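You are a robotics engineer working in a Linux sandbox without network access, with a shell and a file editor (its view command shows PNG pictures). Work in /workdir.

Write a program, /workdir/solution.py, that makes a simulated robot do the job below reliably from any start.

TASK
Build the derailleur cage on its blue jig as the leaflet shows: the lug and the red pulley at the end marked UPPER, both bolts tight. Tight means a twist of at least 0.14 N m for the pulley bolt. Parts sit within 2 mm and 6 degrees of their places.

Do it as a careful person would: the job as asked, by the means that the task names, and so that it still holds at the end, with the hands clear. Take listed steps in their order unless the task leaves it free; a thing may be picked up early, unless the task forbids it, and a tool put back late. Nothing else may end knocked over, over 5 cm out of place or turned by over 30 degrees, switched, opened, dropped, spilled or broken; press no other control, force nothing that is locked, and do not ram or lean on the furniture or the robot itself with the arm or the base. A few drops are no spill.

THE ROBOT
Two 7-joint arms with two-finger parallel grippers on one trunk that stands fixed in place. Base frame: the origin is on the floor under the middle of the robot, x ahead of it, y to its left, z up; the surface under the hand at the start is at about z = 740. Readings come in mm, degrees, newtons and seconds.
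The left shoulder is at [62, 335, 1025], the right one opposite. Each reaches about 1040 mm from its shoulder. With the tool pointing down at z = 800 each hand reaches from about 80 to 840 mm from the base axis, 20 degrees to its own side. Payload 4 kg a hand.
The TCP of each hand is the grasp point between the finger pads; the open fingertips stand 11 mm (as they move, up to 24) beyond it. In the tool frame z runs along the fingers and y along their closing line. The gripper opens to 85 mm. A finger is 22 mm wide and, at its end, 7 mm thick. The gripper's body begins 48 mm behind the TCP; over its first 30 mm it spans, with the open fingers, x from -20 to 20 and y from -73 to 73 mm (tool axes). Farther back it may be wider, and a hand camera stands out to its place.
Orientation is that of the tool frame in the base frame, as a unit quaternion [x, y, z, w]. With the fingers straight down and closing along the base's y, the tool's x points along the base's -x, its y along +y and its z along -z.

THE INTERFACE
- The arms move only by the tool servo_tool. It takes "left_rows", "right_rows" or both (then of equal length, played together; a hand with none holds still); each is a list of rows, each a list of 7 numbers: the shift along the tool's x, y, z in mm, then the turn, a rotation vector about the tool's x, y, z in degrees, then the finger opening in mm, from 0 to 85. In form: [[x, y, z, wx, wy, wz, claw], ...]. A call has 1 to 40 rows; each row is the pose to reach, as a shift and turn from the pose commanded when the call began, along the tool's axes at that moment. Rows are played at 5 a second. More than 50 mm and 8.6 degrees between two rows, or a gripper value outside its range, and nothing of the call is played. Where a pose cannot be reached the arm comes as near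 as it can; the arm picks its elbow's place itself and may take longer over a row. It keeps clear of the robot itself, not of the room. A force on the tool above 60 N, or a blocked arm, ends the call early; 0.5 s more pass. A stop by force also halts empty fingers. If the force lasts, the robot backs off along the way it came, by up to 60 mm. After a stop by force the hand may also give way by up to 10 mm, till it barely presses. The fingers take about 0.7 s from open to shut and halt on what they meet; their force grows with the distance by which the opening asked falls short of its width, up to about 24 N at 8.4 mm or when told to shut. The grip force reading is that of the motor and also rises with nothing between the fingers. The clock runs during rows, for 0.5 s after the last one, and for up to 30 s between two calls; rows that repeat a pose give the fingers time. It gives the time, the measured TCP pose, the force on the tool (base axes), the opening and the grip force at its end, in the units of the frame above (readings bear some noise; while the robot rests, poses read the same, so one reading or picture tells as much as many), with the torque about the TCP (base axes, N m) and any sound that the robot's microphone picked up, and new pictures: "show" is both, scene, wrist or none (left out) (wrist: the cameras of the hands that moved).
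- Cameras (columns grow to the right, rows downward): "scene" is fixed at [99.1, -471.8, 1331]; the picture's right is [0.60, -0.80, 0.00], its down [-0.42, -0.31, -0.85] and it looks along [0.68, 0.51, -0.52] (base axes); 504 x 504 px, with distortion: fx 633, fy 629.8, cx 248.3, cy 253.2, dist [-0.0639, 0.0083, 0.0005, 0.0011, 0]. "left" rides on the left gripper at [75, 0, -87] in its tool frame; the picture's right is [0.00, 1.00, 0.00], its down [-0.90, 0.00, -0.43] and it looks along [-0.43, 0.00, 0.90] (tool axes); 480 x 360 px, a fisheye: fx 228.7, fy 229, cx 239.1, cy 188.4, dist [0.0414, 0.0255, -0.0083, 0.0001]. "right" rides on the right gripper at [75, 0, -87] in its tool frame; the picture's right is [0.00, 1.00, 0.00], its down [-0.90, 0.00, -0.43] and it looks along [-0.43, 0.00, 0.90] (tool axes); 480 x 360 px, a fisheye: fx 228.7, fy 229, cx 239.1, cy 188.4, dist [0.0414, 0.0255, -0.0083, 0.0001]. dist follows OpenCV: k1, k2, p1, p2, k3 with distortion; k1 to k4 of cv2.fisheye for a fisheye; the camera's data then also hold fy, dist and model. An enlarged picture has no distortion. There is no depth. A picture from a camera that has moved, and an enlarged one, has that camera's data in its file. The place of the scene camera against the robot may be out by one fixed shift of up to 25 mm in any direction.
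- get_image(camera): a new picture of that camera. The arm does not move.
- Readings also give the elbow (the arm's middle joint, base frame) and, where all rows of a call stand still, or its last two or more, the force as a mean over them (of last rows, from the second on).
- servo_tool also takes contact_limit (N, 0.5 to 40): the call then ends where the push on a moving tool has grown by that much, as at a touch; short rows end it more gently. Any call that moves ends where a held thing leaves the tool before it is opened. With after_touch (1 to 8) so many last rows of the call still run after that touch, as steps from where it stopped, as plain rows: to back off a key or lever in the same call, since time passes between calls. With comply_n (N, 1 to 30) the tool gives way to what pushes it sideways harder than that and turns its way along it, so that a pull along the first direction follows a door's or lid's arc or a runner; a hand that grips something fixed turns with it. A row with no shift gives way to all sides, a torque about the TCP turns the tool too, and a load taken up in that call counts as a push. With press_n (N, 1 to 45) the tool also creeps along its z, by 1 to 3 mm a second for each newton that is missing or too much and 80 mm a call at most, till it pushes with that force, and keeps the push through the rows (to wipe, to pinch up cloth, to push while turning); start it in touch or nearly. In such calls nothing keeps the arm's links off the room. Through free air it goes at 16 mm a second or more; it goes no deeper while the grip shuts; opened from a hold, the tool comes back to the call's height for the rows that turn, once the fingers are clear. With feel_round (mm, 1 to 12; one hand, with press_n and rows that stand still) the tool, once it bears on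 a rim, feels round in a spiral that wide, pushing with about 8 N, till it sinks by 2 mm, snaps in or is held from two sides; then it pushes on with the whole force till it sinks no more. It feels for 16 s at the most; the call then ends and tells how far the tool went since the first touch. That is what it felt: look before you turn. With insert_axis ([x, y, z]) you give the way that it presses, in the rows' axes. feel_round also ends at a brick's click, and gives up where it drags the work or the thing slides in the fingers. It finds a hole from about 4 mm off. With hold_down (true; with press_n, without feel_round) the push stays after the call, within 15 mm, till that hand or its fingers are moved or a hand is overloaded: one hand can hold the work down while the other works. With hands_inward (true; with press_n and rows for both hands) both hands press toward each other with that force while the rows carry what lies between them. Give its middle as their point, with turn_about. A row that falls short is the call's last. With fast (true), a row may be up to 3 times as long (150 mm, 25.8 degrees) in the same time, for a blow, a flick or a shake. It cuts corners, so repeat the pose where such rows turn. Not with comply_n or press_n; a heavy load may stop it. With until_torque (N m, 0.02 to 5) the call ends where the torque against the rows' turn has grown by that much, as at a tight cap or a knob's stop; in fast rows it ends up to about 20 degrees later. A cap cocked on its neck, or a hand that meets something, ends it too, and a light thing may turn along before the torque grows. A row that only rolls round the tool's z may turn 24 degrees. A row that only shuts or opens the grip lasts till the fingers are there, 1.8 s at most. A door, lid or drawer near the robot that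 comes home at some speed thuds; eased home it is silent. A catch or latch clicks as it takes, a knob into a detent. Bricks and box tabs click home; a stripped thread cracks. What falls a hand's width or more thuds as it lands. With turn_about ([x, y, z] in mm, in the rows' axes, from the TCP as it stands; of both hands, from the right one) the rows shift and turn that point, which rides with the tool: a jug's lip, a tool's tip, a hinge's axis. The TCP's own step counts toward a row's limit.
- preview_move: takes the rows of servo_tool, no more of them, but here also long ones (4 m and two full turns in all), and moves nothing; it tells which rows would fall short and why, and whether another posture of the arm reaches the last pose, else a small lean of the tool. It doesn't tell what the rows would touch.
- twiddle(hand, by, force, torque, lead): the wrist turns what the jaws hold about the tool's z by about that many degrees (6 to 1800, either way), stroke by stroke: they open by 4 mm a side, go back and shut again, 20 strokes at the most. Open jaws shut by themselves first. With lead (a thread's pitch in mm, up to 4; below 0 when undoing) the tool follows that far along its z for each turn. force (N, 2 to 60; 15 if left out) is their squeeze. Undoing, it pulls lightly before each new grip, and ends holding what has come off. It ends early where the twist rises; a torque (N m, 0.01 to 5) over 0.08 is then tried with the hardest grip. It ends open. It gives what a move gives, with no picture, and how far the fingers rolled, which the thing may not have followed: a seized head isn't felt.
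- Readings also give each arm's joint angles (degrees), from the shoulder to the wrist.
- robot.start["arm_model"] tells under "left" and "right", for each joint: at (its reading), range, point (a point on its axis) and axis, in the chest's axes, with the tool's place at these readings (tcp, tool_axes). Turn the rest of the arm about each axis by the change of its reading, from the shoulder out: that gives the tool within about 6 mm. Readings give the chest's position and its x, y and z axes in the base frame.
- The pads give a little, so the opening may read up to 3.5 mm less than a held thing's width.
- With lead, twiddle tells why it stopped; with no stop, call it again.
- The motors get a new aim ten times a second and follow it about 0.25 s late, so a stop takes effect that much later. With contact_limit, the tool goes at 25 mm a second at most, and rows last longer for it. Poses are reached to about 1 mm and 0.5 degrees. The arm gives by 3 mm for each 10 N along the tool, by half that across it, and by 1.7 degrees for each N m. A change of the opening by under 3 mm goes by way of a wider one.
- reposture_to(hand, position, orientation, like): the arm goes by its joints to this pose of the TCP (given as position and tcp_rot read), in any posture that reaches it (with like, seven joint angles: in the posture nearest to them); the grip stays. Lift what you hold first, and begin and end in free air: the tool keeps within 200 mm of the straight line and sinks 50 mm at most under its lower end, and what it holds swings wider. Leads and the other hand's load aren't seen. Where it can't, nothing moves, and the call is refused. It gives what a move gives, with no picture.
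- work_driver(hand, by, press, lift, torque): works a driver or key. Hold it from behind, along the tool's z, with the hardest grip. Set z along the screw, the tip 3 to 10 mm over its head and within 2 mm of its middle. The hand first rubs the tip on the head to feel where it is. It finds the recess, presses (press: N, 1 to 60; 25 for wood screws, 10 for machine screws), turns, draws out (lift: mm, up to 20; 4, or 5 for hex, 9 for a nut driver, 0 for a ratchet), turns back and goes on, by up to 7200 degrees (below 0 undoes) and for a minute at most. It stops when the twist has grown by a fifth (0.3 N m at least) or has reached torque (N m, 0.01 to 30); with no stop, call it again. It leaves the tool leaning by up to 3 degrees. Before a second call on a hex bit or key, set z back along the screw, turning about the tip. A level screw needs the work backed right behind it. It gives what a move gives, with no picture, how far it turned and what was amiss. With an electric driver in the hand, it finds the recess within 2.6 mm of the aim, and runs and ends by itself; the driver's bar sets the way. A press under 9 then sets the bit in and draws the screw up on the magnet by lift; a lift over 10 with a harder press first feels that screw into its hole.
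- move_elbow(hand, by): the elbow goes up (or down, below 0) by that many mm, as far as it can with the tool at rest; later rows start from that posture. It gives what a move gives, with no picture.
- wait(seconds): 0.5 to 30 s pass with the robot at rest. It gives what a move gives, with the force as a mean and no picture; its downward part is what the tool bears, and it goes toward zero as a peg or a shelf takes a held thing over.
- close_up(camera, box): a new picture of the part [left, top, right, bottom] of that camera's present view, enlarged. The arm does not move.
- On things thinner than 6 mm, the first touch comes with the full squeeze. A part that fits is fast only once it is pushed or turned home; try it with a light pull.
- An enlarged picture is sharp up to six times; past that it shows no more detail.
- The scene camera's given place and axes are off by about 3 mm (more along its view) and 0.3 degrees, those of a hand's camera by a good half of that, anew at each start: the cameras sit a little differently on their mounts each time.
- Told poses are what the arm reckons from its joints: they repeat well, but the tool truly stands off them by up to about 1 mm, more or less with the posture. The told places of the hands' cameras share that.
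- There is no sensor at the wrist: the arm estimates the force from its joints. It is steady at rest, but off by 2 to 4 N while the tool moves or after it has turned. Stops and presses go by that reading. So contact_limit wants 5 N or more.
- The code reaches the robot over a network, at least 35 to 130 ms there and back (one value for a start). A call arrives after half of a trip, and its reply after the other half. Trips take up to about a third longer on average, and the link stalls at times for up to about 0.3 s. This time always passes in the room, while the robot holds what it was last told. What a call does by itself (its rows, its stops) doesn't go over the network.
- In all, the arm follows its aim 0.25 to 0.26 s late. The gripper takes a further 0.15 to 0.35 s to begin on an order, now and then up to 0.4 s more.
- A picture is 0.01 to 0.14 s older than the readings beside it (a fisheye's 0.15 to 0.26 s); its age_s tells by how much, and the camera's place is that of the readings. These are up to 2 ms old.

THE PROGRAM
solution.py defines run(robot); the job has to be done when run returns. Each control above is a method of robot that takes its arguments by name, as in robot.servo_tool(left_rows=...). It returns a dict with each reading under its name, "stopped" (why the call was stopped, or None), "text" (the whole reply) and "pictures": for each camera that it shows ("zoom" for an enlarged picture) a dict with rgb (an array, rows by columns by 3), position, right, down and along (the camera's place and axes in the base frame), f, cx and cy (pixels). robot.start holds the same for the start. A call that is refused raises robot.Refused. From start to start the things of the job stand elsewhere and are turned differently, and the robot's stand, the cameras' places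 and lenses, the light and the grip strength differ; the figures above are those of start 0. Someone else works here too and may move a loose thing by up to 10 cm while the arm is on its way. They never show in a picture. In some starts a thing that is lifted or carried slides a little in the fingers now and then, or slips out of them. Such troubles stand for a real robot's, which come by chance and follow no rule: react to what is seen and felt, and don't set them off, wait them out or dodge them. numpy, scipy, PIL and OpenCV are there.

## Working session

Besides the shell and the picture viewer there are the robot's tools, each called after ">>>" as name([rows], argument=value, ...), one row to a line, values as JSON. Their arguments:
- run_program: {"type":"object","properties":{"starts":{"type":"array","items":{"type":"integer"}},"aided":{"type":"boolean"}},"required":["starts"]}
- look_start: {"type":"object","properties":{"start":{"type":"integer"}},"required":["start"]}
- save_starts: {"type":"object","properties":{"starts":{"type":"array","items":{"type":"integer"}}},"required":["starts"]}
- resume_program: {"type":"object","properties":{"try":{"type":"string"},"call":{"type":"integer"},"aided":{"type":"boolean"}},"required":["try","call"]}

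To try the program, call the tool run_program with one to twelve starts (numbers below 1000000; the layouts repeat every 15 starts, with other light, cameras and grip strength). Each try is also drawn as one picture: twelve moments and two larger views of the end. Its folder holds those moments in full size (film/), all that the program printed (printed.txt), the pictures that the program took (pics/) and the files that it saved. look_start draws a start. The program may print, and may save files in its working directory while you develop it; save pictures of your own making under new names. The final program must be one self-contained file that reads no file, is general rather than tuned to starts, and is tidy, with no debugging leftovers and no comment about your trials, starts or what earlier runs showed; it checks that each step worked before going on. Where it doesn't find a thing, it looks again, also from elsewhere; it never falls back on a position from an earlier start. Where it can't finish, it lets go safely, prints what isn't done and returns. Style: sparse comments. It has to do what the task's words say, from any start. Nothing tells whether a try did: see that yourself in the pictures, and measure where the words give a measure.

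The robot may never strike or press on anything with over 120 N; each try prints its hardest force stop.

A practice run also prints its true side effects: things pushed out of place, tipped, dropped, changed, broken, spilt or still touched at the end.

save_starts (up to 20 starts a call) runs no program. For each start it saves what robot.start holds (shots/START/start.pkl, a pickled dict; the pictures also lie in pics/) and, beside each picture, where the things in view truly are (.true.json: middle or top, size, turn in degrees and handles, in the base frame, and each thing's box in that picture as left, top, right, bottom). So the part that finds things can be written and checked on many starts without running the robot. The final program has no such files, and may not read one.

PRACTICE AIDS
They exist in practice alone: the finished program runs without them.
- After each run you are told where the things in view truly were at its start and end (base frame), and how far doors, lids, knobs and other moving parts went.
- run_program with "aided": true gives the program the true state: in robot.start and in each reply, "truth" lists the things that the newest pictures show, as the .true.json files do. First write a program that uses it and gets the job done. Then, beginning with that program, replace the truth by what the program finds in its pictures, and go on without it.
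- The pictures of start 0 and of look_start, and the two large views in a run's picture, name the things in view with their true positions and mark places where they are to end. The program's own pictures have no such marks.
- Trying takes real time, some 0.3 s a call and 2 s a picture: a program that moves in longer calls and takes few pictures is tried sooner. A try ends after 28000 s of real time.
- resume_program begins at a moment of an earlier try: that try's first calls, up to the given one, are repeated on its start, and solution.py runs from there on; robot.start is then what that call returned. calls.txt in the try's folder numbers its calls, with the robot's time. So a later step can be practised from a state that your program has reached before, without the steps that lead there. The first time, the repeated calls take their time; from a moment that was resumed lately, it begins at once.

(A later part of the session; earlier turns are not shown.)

```bash
cd /workdir; ls; ls -d tries/037* 2>/dev/null; cat sm.sh lg.sh pl.sh mk.sh; wc -l src/*.py
```

```text
__pycache__
dev
lg.sh
mk.sh
mont.py
pics
pl.sh
runs
shots
sm.sh
solution.py
src
start0
#!/bin/bash
# summary of runs
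for d in runs/$1; do f=$d/printed.txt; echo "## $d $(tail -n1 $d/calls.txt)"; awk '{if(match($0,/^\[[0-9]+\]/))n=substr($0,1,RLENGTH); if($0~/=====/)s=$4" "$5" "$6" "$7" "$8; if($0~/Setback|Giving|Not done|is built|Traceback|Error|is tight|crack|thud|sound|heard|left the|leaves|out of reach|blocked/)print n, $0}' $f | sed 's/  */ /g' | cut -c1-${W:-130} | uniq -f1 -c | sed 's/^ *1 //; s/^ *//' | head -${H:-14}; done
#!/bin/bash
# lg.sh RUNGLOB PATTERN [FROM] [TO]
for f in runs/$1/printed.txt; do echo "## $f"; awk -v a=${3:-0} -v b=${4:-99999} '{if(match($0,/^\[[0-9]+\]/))n=substr($0,2,RLENGTH-2)+0; if(n>=a&&n<=b)print}' $f | grep -E "$2" | sed 's/  */ /g; s/\.0,/,/g; s/\[ /[/g; s/servo_tool //; s/[,\x27]//g' | cut -c1-${W:-130}; done
#!/bin/bash
# pl.sh RUN from to
W=${W:-140} ./lg.sh "$1" 'plan|pre|grip|Setb|hand|lower|seated' $2 $3 | awk '{if($2=="plan"){p=$0; next} if($3=="pre"){q=$0; next} if(p!=""&&$2=="gripped"){print q; print p}; print}' | sed 's/; the commanded.*//'
#!/bin/bash
cat src/[a-y]_*.py src/z_debug.py "$@" > solution.py; python3 -m py_compile solution.py
   98 src/a_geom.py
  275 src/b_view.py
  171 src/c_arm.py
  232 src/d_parts.py
  137 src/e_bench.py
  141 src/f_find.py
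  216 src/g_plan.py
  114 src/h_cell.py
  269 src/i_fit.py
  224 src/k_bolts.py
   71 src/l_main.py
   49 src/z_debug.py
 1997 total
```

```bash
cd /workdir; ./sm.sh '037_*' | cut -c1-220 | head -120
```

```text
## runs/037_start0 826 1175.1 s servo_tool
2 [373] Setback: the bolt lies where the fingers cannot take it.
[455] Setback: the bolt is not on its seat.
[722] A bolt is tight, at about 0.40 N m.
[800] A bolt is tight, at about 0.47 N m.
[825] The cage is built and both bolts are tight.
## runs/037_start1 1171 1193.6 s servo_tool
[423] Setback: the bolt at LOWER does not go on.
[500] Setback: the bolt is not where it was seen.
[629] Setback: the bolt is not on its seat.
[901] Setback: the bolt is not where it was seen.
[1170] Giving up: no bolt was found.
[1170] Not done: fitting the bolt at LOWER; screwing in the bolt at LOWER; tightening the bolt at LOWER; tightening the bolt at UP
## runs/037_start4 591 727.3 s get_image
[44] [44] servo_tool stopped in row 3 (right hand): the held thing left the tool; the commanded pose is now the measured one
[61] [61] servo_tool stopped in row 4 (right hand): the held thing left the tool; the commanded pose is now the measured one
[152] [152] servo_tool stopped in row 5 (right hand): the held thing left the tool; the commanded pose is now the measured one
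[202] [202] servo_tool stopped in row 7 (right hand): the held thing left the tool; the commanded pose is now the measured one
[211] [211] servo_tool stopped in row 3 (right hand): the held thing left the tool; the commanded pose is now the measured one
[229] [229] servo_tool stopped in row 6 (right hand): the held thing left the tool; the commanded pose is now the measured one
[247] [247] servo_tool stopped in row 3 (right hand): the held thing left the tool; the commanded pose is now the measured one
[257] [257] servo_tool stopped in row 4 (right hand): the held thing left the tool; the commanded pose is now the measured one
[265] [265] servo_tool stopped in row 3 (right hand): the held thing left the tool; the commanded pose is now the measured one
[293] [293] servo_tool stopped in row 5 (right hand): the held thing left the tool; the commanded pose is now the measured one
[294] [294] servo_tool stopped in row 3 (right hand): the held thing left the tool; the commanded pose is now the measured one
[312] [312] servo_tool stopped in row 5 (right hand): the held thing left the tool; the commanded pose is now the measured one
[330] [330] servo_tool stopped in row 6 (right hand): the held thing left the tool; the commanded pose is now the measured one
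[360] [360] servo_tool stopped in row 5 (right hand): the held thing left the tool; the commanded pose is now the measured one
## runs/037_start6 666 1007.1 s servo_tool
[241] Setback: the dust shield is not where it was seen.
[535] A bolt is tight, at about 0.31 N m.
[633] A bolt is tight, at about 0.24 N m.
[665] The cage is built and both bolts are tight.
## runs/037_start7 619 772.9 s get_image
[35] [35] servo_tool stopped in row 5 (right hand): the held thing left the tool; the commanded pose is now the measured one
[44] [44] servo_tool stopped in row 3 (right hand): the held thing left the tool; the commanded pose is now the measured one
[63] [63] servo_tool stopped in row 4 (right hand): the held thing left the tool; the commanded pose is now the measured one
[73] [73] servo_tool stopped in row 3 (right hand): the held thing left the tool; the commanded pose is now the measured one
[101] [101] servo_tool stopped in row 5 (right hand): the held thing left the tool; the commanded pose is now the measured one
[110] [110] servo_tool stopped in row 5 (right hand): the held thing left the tool; the commanded pose is now the measured one
[141] [141] servo_tool stopped in row 5 (right hand): the held thing left the tool; the commanded pose is now the measured one
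[162] [162] servo_tool stopped in row 3 (right hand): the held thing left the tool; the commanded pose is now the measured one
[181] [181] servo_tool stopped in row 5 (right hand): the held thing left the tool; the commanded pose is now the measured one
[202] [202] servo_tool stopped in row 3 (right hand): the held thing left the tool; the commanded pose is now the measured one
[221] [221] servo_tool stopped in row 5 (right hand): the held thing left the tool; the commanded pose is now the measured one
[271] [271] servo_tool stopped in row 3 (right hand): the held thing left the tool; the commanded pose is now the measured one
[311] [311] servo_tool stopped in row 3 (right hand): the held thing left the tool; the commanded pose is now the measured one
[331] [331] servo_tool stopped in row 5 (right hand): the held thing left the tool; the commanded pose is now the measured one
## runs/037_start8 609 813.0 s get_image
[37] [37] servo_tool stopped in row 3 (right hand): the held thing left the tool; the commanded pose is now the measured one
[55] [55] servo_tool stopped in row 3 (right hand): the held thing left the tool; the commanded pose is now the measured one
[73] [73] servo_tool stopped in row 5 (right hand): the held thing left the tool; the commanded pose is now the measured one
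[123] [123] servo_tool stopped in row 4 (right hand): the held thing left the tool; the commanded pose is now the measured one
[132] [132] servo_tool stopped in row 4 (right hand): the held thing left the tool; the commanded pose is now the measured one
[142] [142] servo_tool stopped in row 5 (right hand): the held thing left the tool; the commanded pose is now the measured one
[151] [151] servo_tool stopped in row 3 (right hand): the held thing left the tool; the commanded pose is now the measured one
[180] [180] servo_tool stopped in row 4 (right hand): the held thing left the tool; the commanded pose is now the measured one
[188] [188] servo_tool stopped in row 5 (right hand): the held thing left the tool; the commanded pose is now the measured one
[189] [189] servo_tool stopped in row 3 (right hand): the held thing left the tool; the commanded pose is now the measured one
[220] [220] servo_tool stopped in row 3 (right hand): the held thing left the tool; the commanded pose is now the measured one
[228] [228] servo_tool stopped in row 5 (right hand): the held thing left the tool; the commanded pose is now the measured one
[238] [238] servo_tool stopped in row 3 (right hand): the held thing left the tool; the commanded pose is now the measured one
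[280] [280] servo_tool stopped in row 5 (right hand): the held thing left the tool; the commanded pose is now the measured one
## runs/037_start9 37 83.6 s servo_tool
3 [17] Setback: the left hand did not get where it was sent.
[32] [32] servo_tool stops so far: 1 | stopped in row 5 (left hand): the arm was blocked (hand on something outside); the commande
3 [33] Setback: the left hand did not get where it was sent.
[37] Not done: finding the parts; fitting the outer plate; fitting the dust shield at UPPER; fitting the dust shield at LOWER; fit
```

```bash
cd /workdir; cat src/a_geom.py src/c_arm.py src/h_cell.py src/l_main.py src/z_debug.py
```

```text
"""Builds the derailleur cage on its jig. Lengths are in mm, angles in degrees."""
from collections import namedtuple
from functools import lru_cache
from itertools import product

import cv2
import numpy as np
from scipy.spatial.transform import Rotation

EX, EY, EZ = np.eye(3)


def vec(*values):
    return np.array(values, float)


def unit(v):
    v = np.asarray(v, float)
    return v / np.maximum(np.linalg.norm(v, axis=-1, keepdims=True), 1e-12)


def norm(v):
    return float(np.linalg.norm(v))


def gap(a, b):
    return norm(np.asarray(a)[:2] - np.asarray(b)[:2])


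def at_height(p, z):
    return vec(p[0], p[1], z)


def rot(turn):
    return cv2.Rodrigues(np.radians(np.asarray(turn, float)))[0]


def turn_of(R):
    return Rotation.from_matrix(R).as_rotvec(degrees=True)


def heading(v):
    return float(np.degrees(np.arctan2(v[1], v[0])))


def level(yaw):
    return vec(np.cos(np.radians(yaw)), np.sin(np.radians(yaw)), 0)


def wrap(angle, period=360.):
    return (angle + period / 2) % period - period / 2


def tilt_of(axis):
    return float(np.degrees(np.arccos(np.clip(axis[2], -1, 1))))


def tipping(pose, tilt):
    """The turn that brings a pose's axis to this tilt."""
    return rot(unit(np.cross(pose.axis, EZ)) * (tilt_of(pose.axis) - tilt))


def tool_axes(yaw, lean=0.):
    """Fingers down, the camera on the side `yaw`; with `lean` the tips swing out to that side."""
    return rot(yaw * EZ) @ rot(-lean * EY) @ np.diag([1., -1., -1.])


class Pose:
    def __init__(self, p=(0, 0, 0), R=np.eye(3)):
        self.p, self.R = np.array(p, float), np.array(R, float)

    def __matmul__(self, other):
        return Pose(self(other.p), self.R @ other.R)

    def __call__(self, points):
        return np.asarray(points, float) @ self.R.T + self.p

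    def local(self, points):
        return (np.asarray(points, float) - self.p) @ self.R

    def inverse(self):
        return Pose(-self.p @ self.R, self.R.T)

    def shifted(self, by):
        return Pose(self.p + by, self.R)

    def nudged(self, step):
        return Pose(self.p + step[:3], rot(step[3:6]) @ self.R)

    @property
    def yaw(self):
        return heading(self.R[:, 0])

    @property
    def axis(self):
        return self.R[:, 2]


# ---------------------------------------------------------------- the hands

WIDE_OPEN = 85.
CAMERA_MOUNT = Pose([75, 0, -87], rot(-25.47 * EY) @ rot(90 * EZ))


def tip_length(opening):
    """How far the fingertips stand beyond the TCP."""
    return np.sqrt(57.2 ** 2 - (opening / 2 - 5.6) ** 2) - 32.6


def gripper_boxes(opening):
    half, tip = opening / 2, tip_length(opening)
    boxes = [((-30, -45, -110), (30, 45, -60)), ((-21, -25, -60), (21, 25, -47))]
    for side in (-1, 1):
        for width, inner, outer, back, front in ((11.2, half + .2, half + 7.5, tip - 38, tip + .2),
                                                 (8, half + 7, half + 15, tip - 38, tip - 6),
                                                 (16, half * .85, half + 24, tip - 55, tip - 38),
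                                                 (20, half * .5, half + 30, -60, tip - 55)):
            low, high = sorted((side * inner, side * outer))
            boxes.append(((-width, low, back), (width, high, front)))
    return [(vec(*low), vec(*high)) for low, high in boxes]


def finger_edges(side):
    """Dark-to-light edges of an open finger's pad, in the tool frame."""
    y, tip, heel, half, corner = 42.84, 11.1, -26.58, 10.92, 4.93
    flat, rim = half - corner, vec(np.cos(.6), 0, np.sin(.6)) * corner
    edges = np.vstack([
        line((-half, y, heel + 2), (-half, y, tip - corner), 24, -EY),
        arc((-flat, y, tip - corner), corner, 6, 0, 90, u=-EX, v=EZ),
        line((-flat, y, tip), (flat, y, tip), 12, EZ),
        line(rim + (flat, y + 1.5, tip - corner), rim + (flat, y + 6, tip - corner), 14, EX),
        line((half, y + 1.74, heel + 1), (half, y + 1.74, tip - corner), 20, EY),
        line((half, y + 6.81, heel + 1), (half, y + 6.81, tip - 14), 14, -EY),
        line((-half, y + .5, heel), (-half, y + 3.5, heel), 10, -EX)])
    return edges * np.tile([1, side, 1], 3)


class Arm:
    def __init__(self, robot, name):
        self.robot, self.name = robot, name
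        self.side = 1 if name == 'left' else -1
        model = robot.start['arm_model'][name]
        self.shoulder = Pose(robot.start['chest position'], np.array(robot.start['chest axes']).T)(model['point'][1])
        self.lens = View(robot.start['pictures'][name], CAMERA_MOUNT)
        self.read(robot.start)
        self.told_offset = self.pose.local(robot.start['pictures'][name]['position'])
        self.aim, self.doubt, self.claw = self.pose, .2, WIDE_OPEN
        self.parked, self.calibrated, self.held = False, False, None

    @staticmethod
    def yaw_of(R):
        return wrap(heading(R[:, 1]) + 90)

    @property
    def yaw(self):
        """The commanded yaw, counted on past half a turn as the last joint is wound."""
        wound = -self.side * self.joints[6]
        return wound + wrap(self.yaw_of(self.aim.R) - wound)

    @property
    def load(self):
        """The pose of what the fingers hold."""
        return self.pose @ self.held.pose

    def read(self, reply):
        def value(key):
            return reply[f'{self.name}_{key}']
        self.reply = reply
        self.pose = Pose(value('position'), Rotation.from_quat(value('tcp_rot')).as_matrix())
        self.force, self.torque = vec(*value('contact_force')), vec(*value('ft_torque'))
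        self.opening, self.elbow, self.joints = value('opening'), vec(*value('elbow')), vec(*value('joint angles'))
        return reply

    def resync(self, reply):
        """Takes the readings of a call that chose its own end pose."""
        self.read(reply)
        self.aim, self.doubt = self.pose, 1.
        return reply

    def play(self, poses, claws, pressing=False, **options):
        """Rows are relative to the commanded pose, so that is tracked through the scatter of the readings."""
        start = self.aim
        rows = [[*map(float, start.local(pose.p)), *map(float, turn_of(start.R.T @ pose.R)), float(claw)]
                for pose, claw in zip(poses, claws)]
        reply = self.read(self.robot.servo_tool(**{f'{self.name}_rows': np.round(rows, 4).tolist()}, **options))
        self.aim, self.claw = poses[-1], claws[-1]
        self.doubt += (norm(self.aim.p - start.p) / 200) ** 2 + .01
        if reply['stopped'] and 'press_n' not in options:
            way = unit(self.aim.p - start.p)
            self.aim = self.aim.shifted(way * (way @ (self.pose.p - self.aim.p)))
        shift, turn = self.pose.p - self.aim.p, turn_of(self.pose.R @ self.aim.R.T)
        if 'press_n' in options or norm(turn) > 1.5 or norm(shift) > (8 if pressing else 2):
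            self.aim, self.doubt = self.pose, 1.
        elif not pressing and not reply['stopped'] and norm(self.aim.p - start.p) > 1:
            gain = self.doubt = self.doubt / (1 + self.doubt)
            self.aim = self.aim.nudged(np.r_[gain * shift, .3 * turn * (norm(rows[-1][3:6]) > 1)])
        return reply

    def path(self, goals, step):
        poses, at, yaw = [], self.aim, self.yaw
        for goal in goals:
            turn = self.yaw_of(goal.R) - yaw if norm(goal.R - at.R) > 1e-6 else 0.
            first = rot(-yaw * EZ) @ at.R
            swing = turn_of(rot(-(yaw + turn) * EZ) @ goal.R @ first.T)
            count = int(np.ceil(max(norm(goal.p - at.p) / step, np.hypot(turn, norm(swing)) / 7.8, 1e-3)))
            for t in np.arange(1, count + 1) / count:
                poses.append(Pose(at.p + t * (goal.p - at.p), rot((yaw + t * turn) * EZ) @ rot(t * swing) @ first))
            at, yaw = goal, yaw + turn
        return poses

    def move(self, *goals, claw=None, step=35., settle=0, **options):
        """Goes through the goals; tells whether it arrived."""
        poses = self.path(goals, step) + [goals[-1]] * settle
        while poses:
            count = 1
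            while count < min(40, len(poses)) and norm(turn_of(self.aim.R.T @ poses[count].R)) < 165:
                count += 1
            if self.play(poses[:count], [self.claw if claw is None else claw] * count, **options)['stopped']:
                return False
            poses = self.path(poses[count:count + 1], step + 3) + poses[count + 1:]
        return norm(self.pose.p - goals[-1].p) < 2.5

    def shift(self, by, **options):
        return self.move(self.aim.shifted(by), **options)

    def grip(self, *claws):
        self.play([self.aim] * len(claws), claws, pressing=True)

    def rest(self, seconds=.5):
        self.read(self.robot.wait(seconds=seconds))

    def view_of(self, picture):
        told = told_pose(picture)
        R = told.R @ CAMERA_MOUNT.R.T
        self.told_offset += .15 * ((told.p - self.pose.p) @ R - self.told_offset)
        hand = Pose(told.p - R @ self.told_offset, R)
        return View(picture, hand @ self.lens.pose, hand, self.opening)

    def look(self):
        return self.view_of(self.robot.get_image(camera=self.name)['pictures'][self.name])

    def zoom(self, point, radius):
        local = self.pose.local(point)
        half = float(np.clip(radius / norm(local - self.lens.pose.p) * self.lens.f[0], 34, 130))
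        middle = np.clip(self.lens.project(local), half, self.lens.size - half)
        box = np.round(np.r_[middle - half, middle + half]).tolist()
        return self.view_of(self.robot.close_up(camera=self.name, box=box)['pictures']['zoom'])

    def calibrate(self):
        """Finds how the camera sits on its mount from the outline of the open fingers."""
        grid = np.stack(np.meshgrid(*[np.arange(-6, 6.1, .5)] * 3), -1).reshape(-1, 3)
        sights, score = [], 0
        for side in (-1, 1):
            view = self.zoom(self.pose([0, 47 * side, -9]), 24)
            view.pose, view.hand = CAMERA_MOUNT, None
            grey = view.rgb.mean(2)
            edges = finger_edges(side)[::2]
            across = 3 * edge_pixels(view, edges)[1]
            pixels, soft = view.project(edges[:, :3] + grid[:, None]), smooth(np.log(grey + 10), 2.5)
            score = score + np.clip(sample(soft, pixels + across) - sample(soft, pixels - across), -.1, .5).mean(1)
            sights.append((view, -smooth(grey, .8)))
        edges = np.vstack([finger_edges(-1), finger_edges(1)])
        fingers, share = fit_pose(sights, lambda eye: edges, Pose(grid[score.argmax()]),
                                  (3, 3, 3, .2, .2, .2), (.7, .4, .25, .25), 2.5)
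        if share > .6:
            self.lens.pose, self.calibrated = fingers.inverse() @ CAMERA_MOUNT, True
        note('calibration', self.name, share, self.lens.pose.p - CAMERA_MOUNT.p, turn_of(fingers.R))  #D


# ---------------------------------------------------------------- moving about and looking around

STATIONS = (((-70, 15), (-70, -125)), ((-130, 70), (-20, -60)), ((0, 60), (-140, -90)))


class Cell:
    """The robot at its bench."""

    def __init__(self, robot):
        self.arms = [Arm(robot, name) for name in ('left', 'right')]
        self.bench = self.plan = None
        self.missing = {OUTER: 1, INNER: 1, PURPLE: 1, RED: 1, SHIELD: 4, BUSH: 2, BOLT: 2}
        self.last_seen, self.mistaken, self.stowing_yaw = {}, [], 0.

    def other(self, arm):
        return self.arms[arm is self.arms[0]]

    def travel(self, arm, goal, claw=None, alone=True):
        if alone:
            self.park(self.other(arm))
        claw = arm.claw if claw is None else claw
        load = [arm.held.pose(arm.held.kind.hull[::3])] if arm.held else []
        poses = route(self.bench, arm, goal, max(claw, arm.opening), load)
        arm.parked = False
        if claw > arm.claw + 12 and arm.aim.p[2] < TABLE + 110:
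            arm.move(*poses[:len(poses) // 2 + 1])
            poses = poses[len(poses) // 2:]
        if not arm.move(*poses, claw=claw, settle=2) and not arm.move(goal, settle=2, contact_limit=12):
            raise Trouble(f'the {arm.name} hand did not get where it was sent')

    def park(self, arm):
        if not arm.parked:
            self.travel(arm, Pose((340, 490 * arm.side, 1010), tool_axes(0)), alone=False)
            arm.parked = True

    def find_bench(self):
        for arm in self.arms:
            arm.calibrate()
        for x, y, lean in ((520, 200, 30), (560, 150, 22), (480, 260, 28)):
            views = []
            for arm in self.arms:
                arm.move(Pose((x, y * arm.side, 1010), tool_axes(0, lean)), settle=2)
                if not arm.calibrated:
                    arm.calibrate()
                views.append(arm.look())
            keep('bench', views=views)  #D
            self.bench = recognise_bench(views)
            if self.bench:
                return
        raise Trouble('the jig and its trays are not in sight')

    def survey(self, centre, kinds, variant=0):
        """Looks from two stations for parts of these kinds around a place."""
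        bench, centre = self.bench, at_height(centre, TABLE + 10)
        arm = min(self.arms, key=lambda arm: gap(arm.shoulder, centre) + 40 * arm.parked)
        small = not all(kind.is_large for kind in kinds)
        stations = []
        for x, y in STATIONS[variant % len(STATIONS)]:
            poses = [Pose(centre + (x, y * arm.side, 290) - R @ CAMERA_MOUNT.p, R)
                     for R in (tool_axes(0, lean) for lean in (25, 15, 5))]
            poses = [within_reach(arm, pose) for pose in poses]
            self.travel(arm, min(poses, key=lambda pose: max(strain(arm, pose), 2)), WIDE_OPEN)
            tiles = grid((-115, 0, 115), (-115, 0, 115), 0) if small else []
            stations.append([arm.zoom(centre, 170 if small else 140)] + [arm.zoom(centre + tile, 75) for tile in tiles])
        bench.loose = [part for part in bench.loose if part.kind not in kinds or gap(part.pose.p, centre) > 200]
        keep('survey', stations=stations, kinds=[k.name for k in kinds], centre=centre)  #D
        for part in inventory(bench, stations, {kind: self.missing[kind] for kind in kinds}, self.mistaken):
            bench.loose = [old for old in bench.loose if gap(old.pose.p, part.pose.p) > 5] + [part]
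            judge('found', part)  #D
        return [views[0] for views in stations]

    def take_stock(self):
        bench = self.bench
        views = self.survey(bench.plate_tray.p, [INNER, OUTER], 1)
        bench.plate_tray = fit_slab(views, tray_outline, bench.plate_tray)
        views = self.survey(bench.parts_tray((30, 15, 0)), [PURPLE, RED, SHIELD, BUSH, BOLT])
        bench.parts_tray = fit_slab(views, tray_outline, bench.parts_tray)
        bench.place_fixtures()

    def find(self, kind):
        """The loose parts of a kind; where none is known, it looks until it has one."""
        bench = self.bench
        home = bench.plate_tray if kind.is_plate else bench.parts_tray
        places = [self.last_seen.get(kind, home((60, 15, 0))), bench.jig((0, -50, 0)), home((-130, 30, 0)),
                  home((0, 130 * np.sign(home.p[1] - bench.jig.p[1]), 0)), bench.jig((110, 150, 0)),
                  2 * bench.jig.p - home.p]
        for variant, place in product((1, 2), places):
            if any(part.kind is kind for part in bench.loose):
                break
            self.survey(place, [kind], variant)
        return [part for part in bench.loose if part.kind is kind]

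    def inspect(self, arm, poses, kind, guess, claw=None):
        """The part's pose, from two poses of the hand; None where it is not there."""
        views = []
        for pose in poses:
            self.travel(arm, pose, claw)
            views.append(arm.zoom(guess.p, kind.reach + 12))
        score, pose = triangulate(self.bench, views, kind, guess, 7)
        note('inspect', kind.name, pose.p - guess.p, tilt_of(pose.axis), score)  #D
        keep('inspect', views=views, kind=kind.name, guess=guess, fit=pose, score=score)  #D
        return pose if score > LIKELY - .07 else None

    def measure(self, arm, outline, guess, radius, spots=((0, 0, 0),), floor=5.):
        """The pose of something level, from enlarged pictures of some spots on it."""
        views = [arm.zoom(guess(spot), radius) for spot in spots]
        shifts = [slide_search(view, outline, [guess], 5, floor)[0] for view in views]
        pose = guess.shifted(np.mean([found.p - guess.p for _, found in shifts], 0))
        pose, share = fit_pose(colour_sights(views), outline, pose, (3, 3, .01, .01, .01, 2), (1.6, 1., .5, .3, .25))
        note('measure', pose.p, pose.p - guess.p, pose.yaw, np.array([s for s, _ in shifts]), share)  #D
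        keep('measure', views=views, outline=outline.__name__, guess=guess, fit=pose)  #D
        return pose if best_of(shifts)[0] > .3 + floor / 50 else None


# ---------------------------------------------------------------- the job

def square_up(cell):
    """Checks that the cage lies on the jig; a light pinch straightens it where it has turned on its pins."""
    bench, plate = cell.bench, cell.bench.fitted[INNER, 0]
    seat = Pose(plate.pose.p, bench.jig.R)
    plan = choose(cell, [plate], seat)[1]
    arm, hover = plan.arm, plan.drop.shifted(HOVER * EZ)
    for attempt in range(3):
        pose = cell.inspect(arm, [side_look(bench, arm, hover, seat.p, 65), hover], INNER, seat, 30)
        if pose is None or norm(pose.p - seat.p) > 3.5 or tilt_of(pose.axis) > 6:
            raise Trouble('the cage is not seen to lie on its jig')
        judge('final', Part(INNER, pose))  #D
        if abs(wrap(pose.yaw - seat.yaw, 180)) < 1.2 + attempt / 2:
            return
        if arm.move(plan.drop.shifted(at_height(pose.p - seat.p, 0)), step=3, contact_limit=8):
            arm.grip(15, 15, 30, 30)
        arm.move(hover, step=8)
    raise Trouble('the cage lies askew on its jig')


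def clear_hands(cell):
    for arm in cell.arms:
        if arm.held and arm.held.kind is DRIVER:
            return_driver(cell)
        elif arm.held:
            lay_down(cell, arm, tool_axes(arm.yaw))
    for arm in sorted(cell.arms, key=lambda arm: -arm.aim.p[2]):
        cell.park(arm)


def jobs():
    yield 'finding the jig', Cell.find_bench
    yield 'finding the parts', Cell.take_stock
    for step in STEPS:
        yield f'fitting the {describe(step)}', fit, step
        if step.kind is BOLT:
            yield f'screwing in the {describe(step)}', run_in, step.end
    for step in STEPS[:-3:-1]:
        yield f'tightening the {describe(step)}', tighten, step.end
    yield 'putting the driver back', return_driver
    yield 'checking the cage', square_up


def succeeds(robot, action, *arguments):
    for _ in range(3):
        try:
            action(*arguments)
            return True
        except (Trouble, robot.Refused) as trouble:
            print(f'Setback: {trouble}.')
        except Stuck as stuck:
            print(f'Giving up: {stuck}.')
            break
    return False


def run(robot):
    robot = Counted(robot)  #D
    cell, waiting = Cell(robot), list(jobs())
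    while waiting:
        name, action, *arguments = waiting[0]
        note('=====', name, _time.process_time())  #D
        if not succeeds(robot, action, cell, *arguments):
            break
        del waiting[0]
    undone = [name for name, *_ in waiting]
    if not succeeds(robot, clear_hands, cell):
        undone.append('drawing the hands back')
    print('Not done: ' + '; '.join(undone) + '.' if undone else 'The cage is built and both bolts are tight.')
    quiet()  #D
import pickle as _pk, time as _time
np.set_printoptions(precision=2, suppress=True, linewidth=200)
_N = [0]; _LOG = []
def note(*a):
    print(f'[{_N[0]}]', *[round(x, 2) if isinstance(x, float) else x for x in a], flush=True)
def keep(tag, **data):
    with open('keep.pkl', 'ab') as f: _pk.dump((_N[0], tag, _plain(data)), f)
def _plain(x):
    if isinstance(x, Pose): return ('Pose', x.p, x.R)
    if isinstance(x, View): return ('View', {k: _plain(v) for k, v in x.__dict__.items() if not k.startswith('_')})
    if isinstance(x, dict): return {k: _plain(v) for k, v in x.items()}
    if isinstance(x, list): return [_plain(v) for v in x]
    return x
def _filled(r):
    st = dict(r.start); st['pictures'] = dict(st.get('pictures') or {})
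    for c in ('left', 'right', 'scene'):
        if c not in st['pictures']: st['pictures'][c] = r.get_image(camera=c)['pictures'][c]; _N[0] += 1
    return st
class Counted:
    def __init__(s, r):
        _ROBOT.append(s); s._r = r; s.start = _filled(r); s.Refused = r.Refused; s.truth = r.start.get('truth')
    def __getattr__(s, n):
        f = getattr(s._r, n)
        def call(**k):
            _N[0] += 1
            r = f(**k)
            if r.get('truth'): s.truth = r['truth']
            extra = [l for l in r['text'].split('\n') if not l.startswith(('time_s', 'left_', 'right_', 'chest', 'left joints', 'right joints')) and 'of its own' not in l and l.strip()]
            if extra and n not in ('preview_move', 'get_image'): note('  ' + n, ' | '.join(extra).replace('the force on the tool changed by as much as was asked; the commanded pose now lies on the row\'s line, as far along as the tool got', 'touch'))
            return r
        return call
def quiet(): print('.'+' '*2600+'.')

_ROBOT = []
_NM = {'dust shield': 'dust shield', 'pulley bush': 'bush', 'pulley bolt': 'bolt', 'upper pulley': 'red pulley', 'lower pulley': 'purple pulley', 'outer cage plate': 'outer plate', 'inner cage plate': 'inner plate', 'hex driver': 'driver'}
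def judge(tag, part):
    T = [t for t in (_ROBOT[0].truth or []) if _NM.get(t['name']) == part.kind.name] if _ROBOT else []
    c = part.pose({'bolt': (0, 0, -4.5), 'outer plate': (4.4, -3, 5.5)}.get(part.kind.name, (0, 0, 0)))
    if not T: return note('  ' + tag, part.kind.name, part.pose.p, round(tilt_of(part.pose.axis))) if tag == 'found' else None
    t = min(T, key=lambda t: norm(c - t['centre']))
    note('  T', tag, part.kind.name, t['centre'], 'err', np.round(c - t['centre'], 1), 'tilt', round(tilt_of(part.pose.axis)), t['tilt'], 'yaw', round(part.pose.yaw), t['yaw'])
def _yl(P): return round(Arm.yaw_of(P.R)), round(float(np.degrees(np.arcsin(P.R[2, 0]))))
def show_plan(plan, part): return f'{plan.arm.name} pick{_yl(plan.grasp)} drop{_yl(plan.drop)} local{np.round(plan.grasp.local(part.pose.p) - (0, 0, tip_length(part.kind.width)), 1)} open {plan.opening} {plan.shallow}'
def judge_bolts(arm, socket, *a):
    r = _ROBOT[0]; o = []
    if r.truth:
        r.get_image(camera='left' if arm.name == 'right' else 'right')
        o = [(t['name'][:3], int(t['yaw']), t['tilt'], int(t['foot_top_z'][0])) for t in r.truth if t['name'] in ('outer cage plate', 'hex driver') or t['name'] == 'pulley bolt' and gap(t['centre'], socket) < 9]
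    note('  turn', *a, np.round(arm.pose(arm.held.pose.p) - socket, 1), arm.force, *o)
```

```bash
cd /workdir; cat src/g_plan.py src/f_find.py
```

```text
# ---------------------------------------------------------------- choosing grips and routes

UPPER_ARM, FOREARM, WRIST, FULL_REACH = 420., 315., 309.5, 727.
LEANS, OFFSETS = (-35, -30, -25, -20, -10, 0, 5, 10, 15, 20, 25, 30, 40, 50, 58), (0, -4, 4, -7.5, 7.5, -9.2, 9.2)
HOVER = 30.


def strain(arm, pose):
    """How awkward a pose is for the arm with its elbow up; infinite where it is out of reach."""
    way = pose.p - WRIST * pose.axis - arm.shoulder
    reach = norm(way)
    if not 300 < reach < FULL_REACH:
        return np.inf
    dip = np.degrees(np.arccos((reach ** 2 + FOREARM ** 2 - UPPER_ARM ** 2) / (2 * reach * FOREARM)))
    wrist = (rot(heading(way) * EZ) @ rot((tilt_of(way / reach) + dip) * EY)).T @ pose.R
    roll, bend, twist = abs(heading(wrist[:, 2])), tilt_of(wrist[:, 2]), abs(heading(wrist[2]))
    if roll > 135 or not 13 < bend < 112 or twist > 148 or abs(arm.yaw_of(pose.R)) > 170:
        return np.inf
    excesses = ((reach - 600) / 400, (reach - 705) / 25, (25 - bend) / 10, (roll - 70) / 60, (twist - 115) / 30,
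                (-arm.side * heading(way) - 48) / 8)
    return twist / 300 + np.maximum(excesses, 0).sum()


def within_reach(arm, pose):
    way = pose.p - WRIST * pose.axis - arm.shoulder
    excess = norm(way[:2]) - np.sqrt(max((FULL_REACH - 1) ** 2 - way[2] ** 2, 0))
    return pose.shifted(-max(excess, 0) * level(heading(way)))


def grid(*axes):
    return np.stack(np.meshgrid(*axes), -1).reshape(-1, len(axes)).astype(float)


def mirrored(points):
    return np.vstack([points, points * np.r_[1, -1, np.ones(points.shape[1] - 2)]])


def tip_points(opening, width):
    across = np.linspace(-11, 11, 7)
    return mirrored(np.vstack([grid(across, width / 2 + 1.5, tip_length(width)),
                               grid(across, opening / 2 + vec(2, 7), tip_length(opening))]))


@lru_cache(None)
def hand_points(opening):
    """Rows of a point on the hand behind the fingertips and the room that it wants."""
    half, tip = opening / 2, tip_length(opening)
    fingers = [grid(across, half + out, tip - back, 1.5 + back / 6) for back in (5.5, 10, 16, 26)
               for across, out in (((-11, 11), vec(2, 7)), ((-7, 0, 7), 10 + back / 4))]
    return mirrored(np.vstack([
        *fingers, grid((-16, 16), (half + 5, half + 24), tip - 40, 8), grid((-20, 20), (25, half + 36), -36, 12),
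        grid((-21, 21), (12, 36, half / 2 + 52), -58, 14), grid((50, 78, 105), (0, 24), (-74, -102, -130), 14),
        grid((-38, 0, 38), (15, 44), (-85, -120, -170, -230, -300), 14), grid(-65, (0, 28), (-110, -150), 14),
        grid(85, (15, 45), (-160, -210), 14)]))


def freedom(solids, poses, points):
    """The least share of its wanted room that a point has in any of these poses."""
    return (clearance(solids, [pose(points[:, :3]) for pose in poses]) / points[:, 3]).min()


def crowding(share):
    return 6 * max(1 - share, 0) ** 2 if share > .3 else np.inf


def hidden(solids, hand, point):
    sight = point + np.outer(np.arange(8, 130, 6), unit(hand(CAMERA_MOUNT.p) - point))
    return clearance(solids, sight).min() < 2.5


def way_out(grasp):
    """Upward, as far as the open fingers allow."""
    return unit(EZ - grasp.R[2, 1] * grasp.R[:, 1])


def cheapest(options, surcharge):
    """The least total of (cost, option) pairs, working out surcharges only while they can still win."""
    best = np.inf, None
    for cost, option in sorted(options, key=lambda entry: entry[0]):
        if cost >= best[0]:
            break
        extra, result = surcharge(*option)
        if cost + extra < best[0]:
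            best = cost + extra, result
    return best


Plan = namedtuple('Plan', 'arm grasp drop opening shallow')


def plan_transfer(bench, arms, part, frames, target, yaws, under):
    """The cheapest grip that takes one of the frames on the part to upright at the target, and its cost.

    The fingers close along the frame's y. `yaws` gives for each frame the yaws that it may end at."""
    kind = part.kind
    solids, least = bench.solids(without=part), .4 - .4 * kind.solids[0].half[2]
    at_part, at_target = ([s for s in solids if s.distance(p) < 260] for p in (part.pose.p, target))

    def grip(lean, offset):
        sin, cos = level(lean)[1::-1]
        depth = min((under - 11 * abs(sin) - offset * sin) / cos, 5 + kind.is_large)
        bite = depth - 7 * abs(sin) * (kind.teeth > 0)
        return Pose(-tool_axes(0, lean) @ (offset, 0, tip_length(kind.width) - depth), tool_axes(0, lean)), bite

    def weakness(bite):
        return min(max(2.5 - bite, 0) ** 1.7, 1.9 if kind is SHIELD else 6)

    def tightness(near, pose, opening):
        tips = clearance(near, pose(tip_points(opening, kind.width)) + 2.2 * EZ).min() / 2.4
        room = min(tips, freedom(near, [pose, pose.shifted(HOVER * way_out(pose))], hand_points(opening)))
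        return crowding(room) + sum(norm(old.p - pose.p) < 20 and norm(old.R - pose.R) < .3 for old in bench.failed_poses)

    @lru_cache(None)
    def drop(arm, lean, offset, ends):
        poses = [Pose(target, rot(yaw * EZ)) @ grips[lean, offset][0] for yaw in ends]
        return cheapest([(strain(arm, pose.shifted(HOVER * EZ)), [pose]) for pose in poses],
                        lambda pose: (tightness(at_target, pose, kind.width + 5), pose))

    def pick(arm, lean, offset, frame, ends, opening):
        cost, end = drop(arm, lean, offset, ends)
        if end is None:
            return cost, None
        grasp, bite = Pose(part.pose.p, frame) @ grips[lean, offset][0], grips[lean, offset][1]
        backs = np.arange(0, bite - least, .3)
        tips = grasp(tip_points(opening, kind.width)) - backs[:, None, None] * grasp.axis
        free = backs[clearance(at_part, tips, 3.).min(1) > .2]
        if len(free) == 0:
            return np.inf, None
        grasp, bite = grasp.shifted(-free[0] * grasp.axis), bite - free[0]
        cost += tightness(at_part, grasp, opening) + 2 * hidden(at_part, grasp.shifted(HOVER * EZ), part.pose.p)
        shallow = free[0] > 0 and bite < 1.5
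        # The flat ends of the fingers ride over a thin part on the floor; only their lower corners get hold of it.
        if shallow and kind is SHIELD:
            cost += 4 * (offset * grasp.R[2, 0] > -1.5) + 2 * (abs(offset) < 9) + 2 * (abs(grasp.R[2, 0]) > .45)
        return cost + weakness(bite) - weakness(bite + free[0]), Plan(arm, grasp, end, opening, shallow)

    grips = {(lean, offset): grip(lean, offset) for lean in LEANS for offset in OFFSETS[:1 if kind.teeth else None]}
    options = []
    for arm, (frame, ends), lean in product(arms, zip(frames, yaws), LEANS):
        hover = (Pose(part.pose.p, frame) @ grips[lean, 0][0]).shifted(HOVER * EZ)
        slant = tilt_of(-hover.axis)
        cost = strain(arm, hover) if slant < 63 else np.inf
        cost += abs(lean - 12) / 40 + max(slant - 25, 0) / 40 + 2 * abs(hover.R[2, 1]) + .4 * arm.parked
        cost += min(norm(hover.R - arm.aim.R) + gap(hover.p, arm.aim.p) / 100, .7)
        for offset, spare in product(OFFSETS, (8, 4)):
            bite = grips.get((lean, offset), (None, least))[1]
            if bite > least:
                options.append((cost + (offset / 10) ** 2 + weakness(bite) + .6 * (spare < 8),
                                (arm, lean, offset, frame, ends, kind.width + spare)))
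    return cheapest(options, pick)


def grip_yaws(kind):
    if kind.is_plate:
        return 0, 180
    return tuple(np.arange(90, 450, 180 / kind.teeth if kind.teeth else 15))


def plan_fitting(bench, arms, part, seat):
    kind, yaws = part.kind, grip_yaws(part.kind)
    if kind is INNER:
        yaws = sorted(yaws, key=lambda yaw: abs(wrap(part.pose.yaw + yaw - seat.yaw)))
    ends = [tuple(seat.yaw + vec(*([yaw] if kind is OUTER else yaws))) for yaw in yaws]
    under = kind.under + 3 * (kind is BOLT and tilt_of(part.pose.axis) > 45)
    return plan_transfer(bench, arms, part, [part.pose.R @ rot(yaw * EZ) for yaw in yaws], seat.p, ends, under)


def plan_laying(bench, arms, part):
    """Takes an awkward part to a free spot, where it falls flat; a bolt crosswise."""
    kind, tilt = part.kind, tilt_of(part.pose.axis)
    frames = [levelled(part.pose.R) @ rot(yaw * EZ) for yaw in grip_yaws(kind)]
    if kind is BOLT and tilt > 150:
        frames = [frame @ rot(turn * EY) for frame in frames for turn in (58, -58)]
    elif not kind.is_plate and tilt > 10:
        turn = 0 if kind is BOLT else max(tilt - 35, 0)
        frames = [rot(heading(part.pose.axis) * EZ) @ rot(turn * EY) @ rot(yaw * EZ) for yaw in (0, 180)]
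    ends = [(-85, 85) if kind is BOLT else (-90, -45, 0, 45, 90)] * len(frames)
    height = part.pose.p[2] - part.bottom + 7
    return plan_transfer(bench, arms, part, frames, bench.free_spot() + height * EZ, ends, height - .3)


def side_look(bench, arm, hover, point, sideways=0):
    """A second pose, near the hover pose, from which the camera sees the point."""
    yaw, solids = arm.yaw_of(hover.R), bench.solids()
    options = []
    for rank, turn in enumerate((90, -90, 180, 0) if sideways else (180, 130, -130, 90, -90, 0)):
        for rise in (25, 70):
            pose = within_reach(arm, hover.shifted(rise * EZ + (sideways or 55) * level(yaw + turn)))
            options.append((strain(arm, pose) + .3 * rank + rise / 50 - gap(pose.p, hover.p) / 20, [pose]))

    def surcharge(pose):
        room = min(freedom(solids, [pose], hand_points(30.)), clearance(solids, pose(tip_points(30, 0))).min() / 12)
        return crowding(room) + 3 * hidden(solids, pose, point + 2 * EZ), pose
    return cheapest(options, surcharge)[1] or within_reach(arm, hover.shifted(70 * EZ))


def route(bench, arm, goal, opening, load):
    """Up, across at the lowest clear height, and down."""
    hand, solids = hand_points(round(opening)), bench.solids()
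    outer = np.vstack([tip_points(opening, 0), *load])
    points = np.vstack([hand, np.c_[outer, np.full(len(outer), 2.)]])
    far = gap(arm.aim.p, goal.p) > 90
    wide = np.c_[points[:, :3], np.maximum(points[:, 3], 14 if far else 5)]
    options = []
    for rise, back in product(np.arange(0, 280, 20), (0, 50)):
        height = max(arm.aim.p[2], goal.p[2], (TABLE + 85) * far) + rise
        corners = [Pose(at_height(end.p - back * unit(end.p - arm.shoulder), height), end.R) for end in (arm.aim, goal)]
        poses = [within_reach(arm, pose) for pose in arm.path(corners + [goal], 12)]
        across = [pose for pose in poses if pose.p[2] > height - .1]
        share = min(freedom(solids, poses, points), freedom(solids, across, wide))
        options.append((share, [within_reach(arm, pose) for pose in arm.path(corners + [goal], 30)[:-1]] + [goal]))
        if share > min(1., freedom(solids, [arm.aim, goal], points)) - .1:
            break
    return best_of(options)[1]


# ---------------------------------------------------------------- finding the parts

SEARCH_LEVEL, LIKELY, SURE = TABLE + 16, .52, .65


def upright(kind, R):
    """Of the attitudes that look alike, the one with the part's axis up."""
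    return R @ rot(180 * EX) if R[2, 2] < 0 and kind not in (BOLT, OUTER) else R


def levelled(R):
    return rot(heading(R[:, 0] + np.cross(R[:, 1], EZ)) * EZ)


def fit_part(views, kind, pose, spread):
    pixel = 1 / min(view.scale(pose.p) for view in views)
    reaches = np.maximum((1.2, .7, .4, .25), pixel * vec(4, 3, 2, 2))
    return fit_pose(colour_sights(views), kind.outline, pose, spread, reaches)[0]


def agreement(views, kind, pose, span=.6):
    return float(np.mean([slide_search(view, kind.outline, [pose], span, kind.contrast)[0][0] for view in views]))


def settled(bench, kind, pose):
    """Puts a measured pose down on the surface next to it."""
    hull = pose(kind.hull)
    lowest = hull[hull[:, 2].argmin()]
    rise = min((height - lowest[2] for height in (TABLE, bench.floor_at(lowest), bench.floor_at(pose.p),
                                                  TABLE + TRAY_REST)), key=abs)
    return pose.shifted(rise * EZ) if abs(rise) < 3 else pose


def stable(bench, kind, pose):
    """Whether something bears the part; a tilted one needs that on both sides."""
    hull = pose(np.vstack([kind.hull, kind.hull * (.5, .5, 1)]))
    borne = hull[clearance(bench.solids(loose=False), hull) < 2.5]
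    if len(borne) == 0 or not 7 < tilt_of(pose.axis) < 75:
        return len(borne) > 0
    return np.ptp(borne[:, 2]) > 5 and borne[:, 2].min() < TABLE + TRAY_TOP + 2


def matches(views, kind, poses, span):
    """Scores and places at which each of these poses fits both pictures best."""
    found = []
    for (score, pose), (other_score, other) in zip(*(slide_search(view, kind.outline, poses, span, kind.contrast)
                                                     for view in views)):
        point, miss = crossing([view.pose.p for view in views], [pose.p, other.p])
        found.append((score + other_score - .2 * max(miss - .7, 0), Pose(point, pose.R)))
    return found


def triangulate(bench, views, kind, guess, span):
    """How well the part fits two pictures, and its pose."""
    attitudes = kind.resting + kind.leaning
    if kind.is_plate:
        attitudes = [rot((guess.yaw + turn) * EZ) @ R for R in attitudes if abs(R[0, 0]) > .9999
                     for turn in np.arange(-6, 7)]
    guesses = matches(views, kind, [Pose(guess.p, R) for R in attitudes], span)
    fits = []
    for flat in (True, False):
        ranked = sorted((guess for guess in guesses if (abs(guess[1].axis[2]) > .999) == flat), key=lambda g: -g[0])
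        for _, guess in ranked[:2 if flat else 3]:
            pose = fit_part(views, kind, guess, (3, 3, 3, *[.01 if flat else 15] * 2, 5))
            lying = kind is BOLT and 67 < tilt_of(pose.axis) < 100
            pose.R = tipping(pose, BOLT_LYING) @ pose.R if lying else upright(kind, pose.R)
            if flat or 7 < tilt_of(pose.axis) < 173:
                score, pose = agreement(views, kind, pose), settled(bench, kind, pose)
                faint = lying or kind is BOLT and pose.axis[2] < -.99
                fits.append((score - .04 * (not flat) + (.16 * faint if stable(bench, kind, pose) else -.15), pose))
    return best_of(fits)


def central(views, point):
    return min(views, key=lambda view: abs(view.project(point) - view.size / 2).max())


def large_hints(view, kind):
    attitudes = kind.resting + kind.leaning[:len(kind.leaning) // 2]
    hits = sightings(view, kind.outline, attitudes, SEARCH_LEVEL, kind.reach / 45, kind.contrast, .22)
    return sorted(hits, key=lambda hit: -hit[0])[:12]


def small_hints(spots, kind):
    """Spots of about the part's size, and the ends of larger ones, where it may touch something else."""
    hints = []
    for spot in spots:
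        pose, (long, short) = rectangle(spot)
        spare = long - kind.width / 2
        if -.15 * kind.width - 1 < spare < 12 and short > .12 * kind.width:
            for shift in (0, -spare, spare) if spare > 2.5 else (0,):
                place = at_height(pose(shift * EX), SEARCH_LEVEL)
                hints.append((short / long - abs(spare) / 3, Pose(place - kind.solids[0].half[2] * EZ)))
    return hints


def paired(bench, eyes, hints):
    """Where hints from two stations meet, the likeliest first."""
    places = []
    for score, pose in hints[0]:
        for other_score, other in hints[1]:
            if gap(pose.p, other.p) < 25:
                place, miss = crossing(eyes, [pose.p, other.p])
                if miss < 2.5 and -8 < place[2] - bench.floor_at(place) < 55:
                    places.append((score + other_score - .1 * miss, Pose(place, pose.R)))
    return [pose for _, pose in sorted(places, key=lambda entry: -entry[0])]


def inventory(bench, stations, wanted, mistaken):
    """The loose parts in the pictures from two stations: of each a wide picture, then enlarged ones."""
    spots = [[spot for view in views[1:] for spot in bright_spots(view, SEARCH_LEVEL)] for views in stations]
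    others = [*bench.fitted.values(), *(part for part in bench.loose if part.kind not in wanted)]
    known = bench.screws + [solid for part in others for solid in part.solids]
    found = []
    for kind, count in wanted.items():
        hints = [large_hints(views[0], kind) if kind.is_large else small_hints(seen, kind)
                 for views, seen in zip(stations, spots)]
        wrong = [part.pose.p for part in mistaken if part.kind is kind]
        tried = [place for place in wrong if sum(gap(place, other) < 3 for other in wrong) > 1]
        for guess in paired(bench, [views[0].pose.p for views in stations], hints):
            if count == 0 or len(tried) > 15:
                break
            if (any(gap(guess.p, place) < 3 for place in tried) or clearance(bench.fixed, guess.p) < -6
                    or clearance(known, guess.p + np.outer(np.arange(-3, 12), EZ)).min() < .5):
                continue
            tried.append(guess.p)
            views = [views[0] if kind.is_large else central(views[1:], guess.p) for views in stations]
            score, pose = triangulate(bench, views, kind, guess, 3 + kind.reach / 20)
            note('   seen', kind.name, pose.p, tilt_of(pose.axis), pose.yaw, score)  #D
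            if score > LIKELY and clearance(bench.fixed + known, pose.p) > 0:
                found.append((score, Part(kind, pose)))
                if score > SURE:
                    known, count = known + found[-1][1].solids, count - 1
    parts = []
    for _, part in sorted(found, key=lambda entry: -entry[0] - .2 * entry[1].kind.is_large):
        apart = all(clearance(other.solids, at_height(part.pose.p, other.pose.p[2])) > 0 for other in parts)
        if apart and sum(other.kind is part.kind for other in parts) < wanted[part.kind]:
            parts.append(part)
    return parts
```

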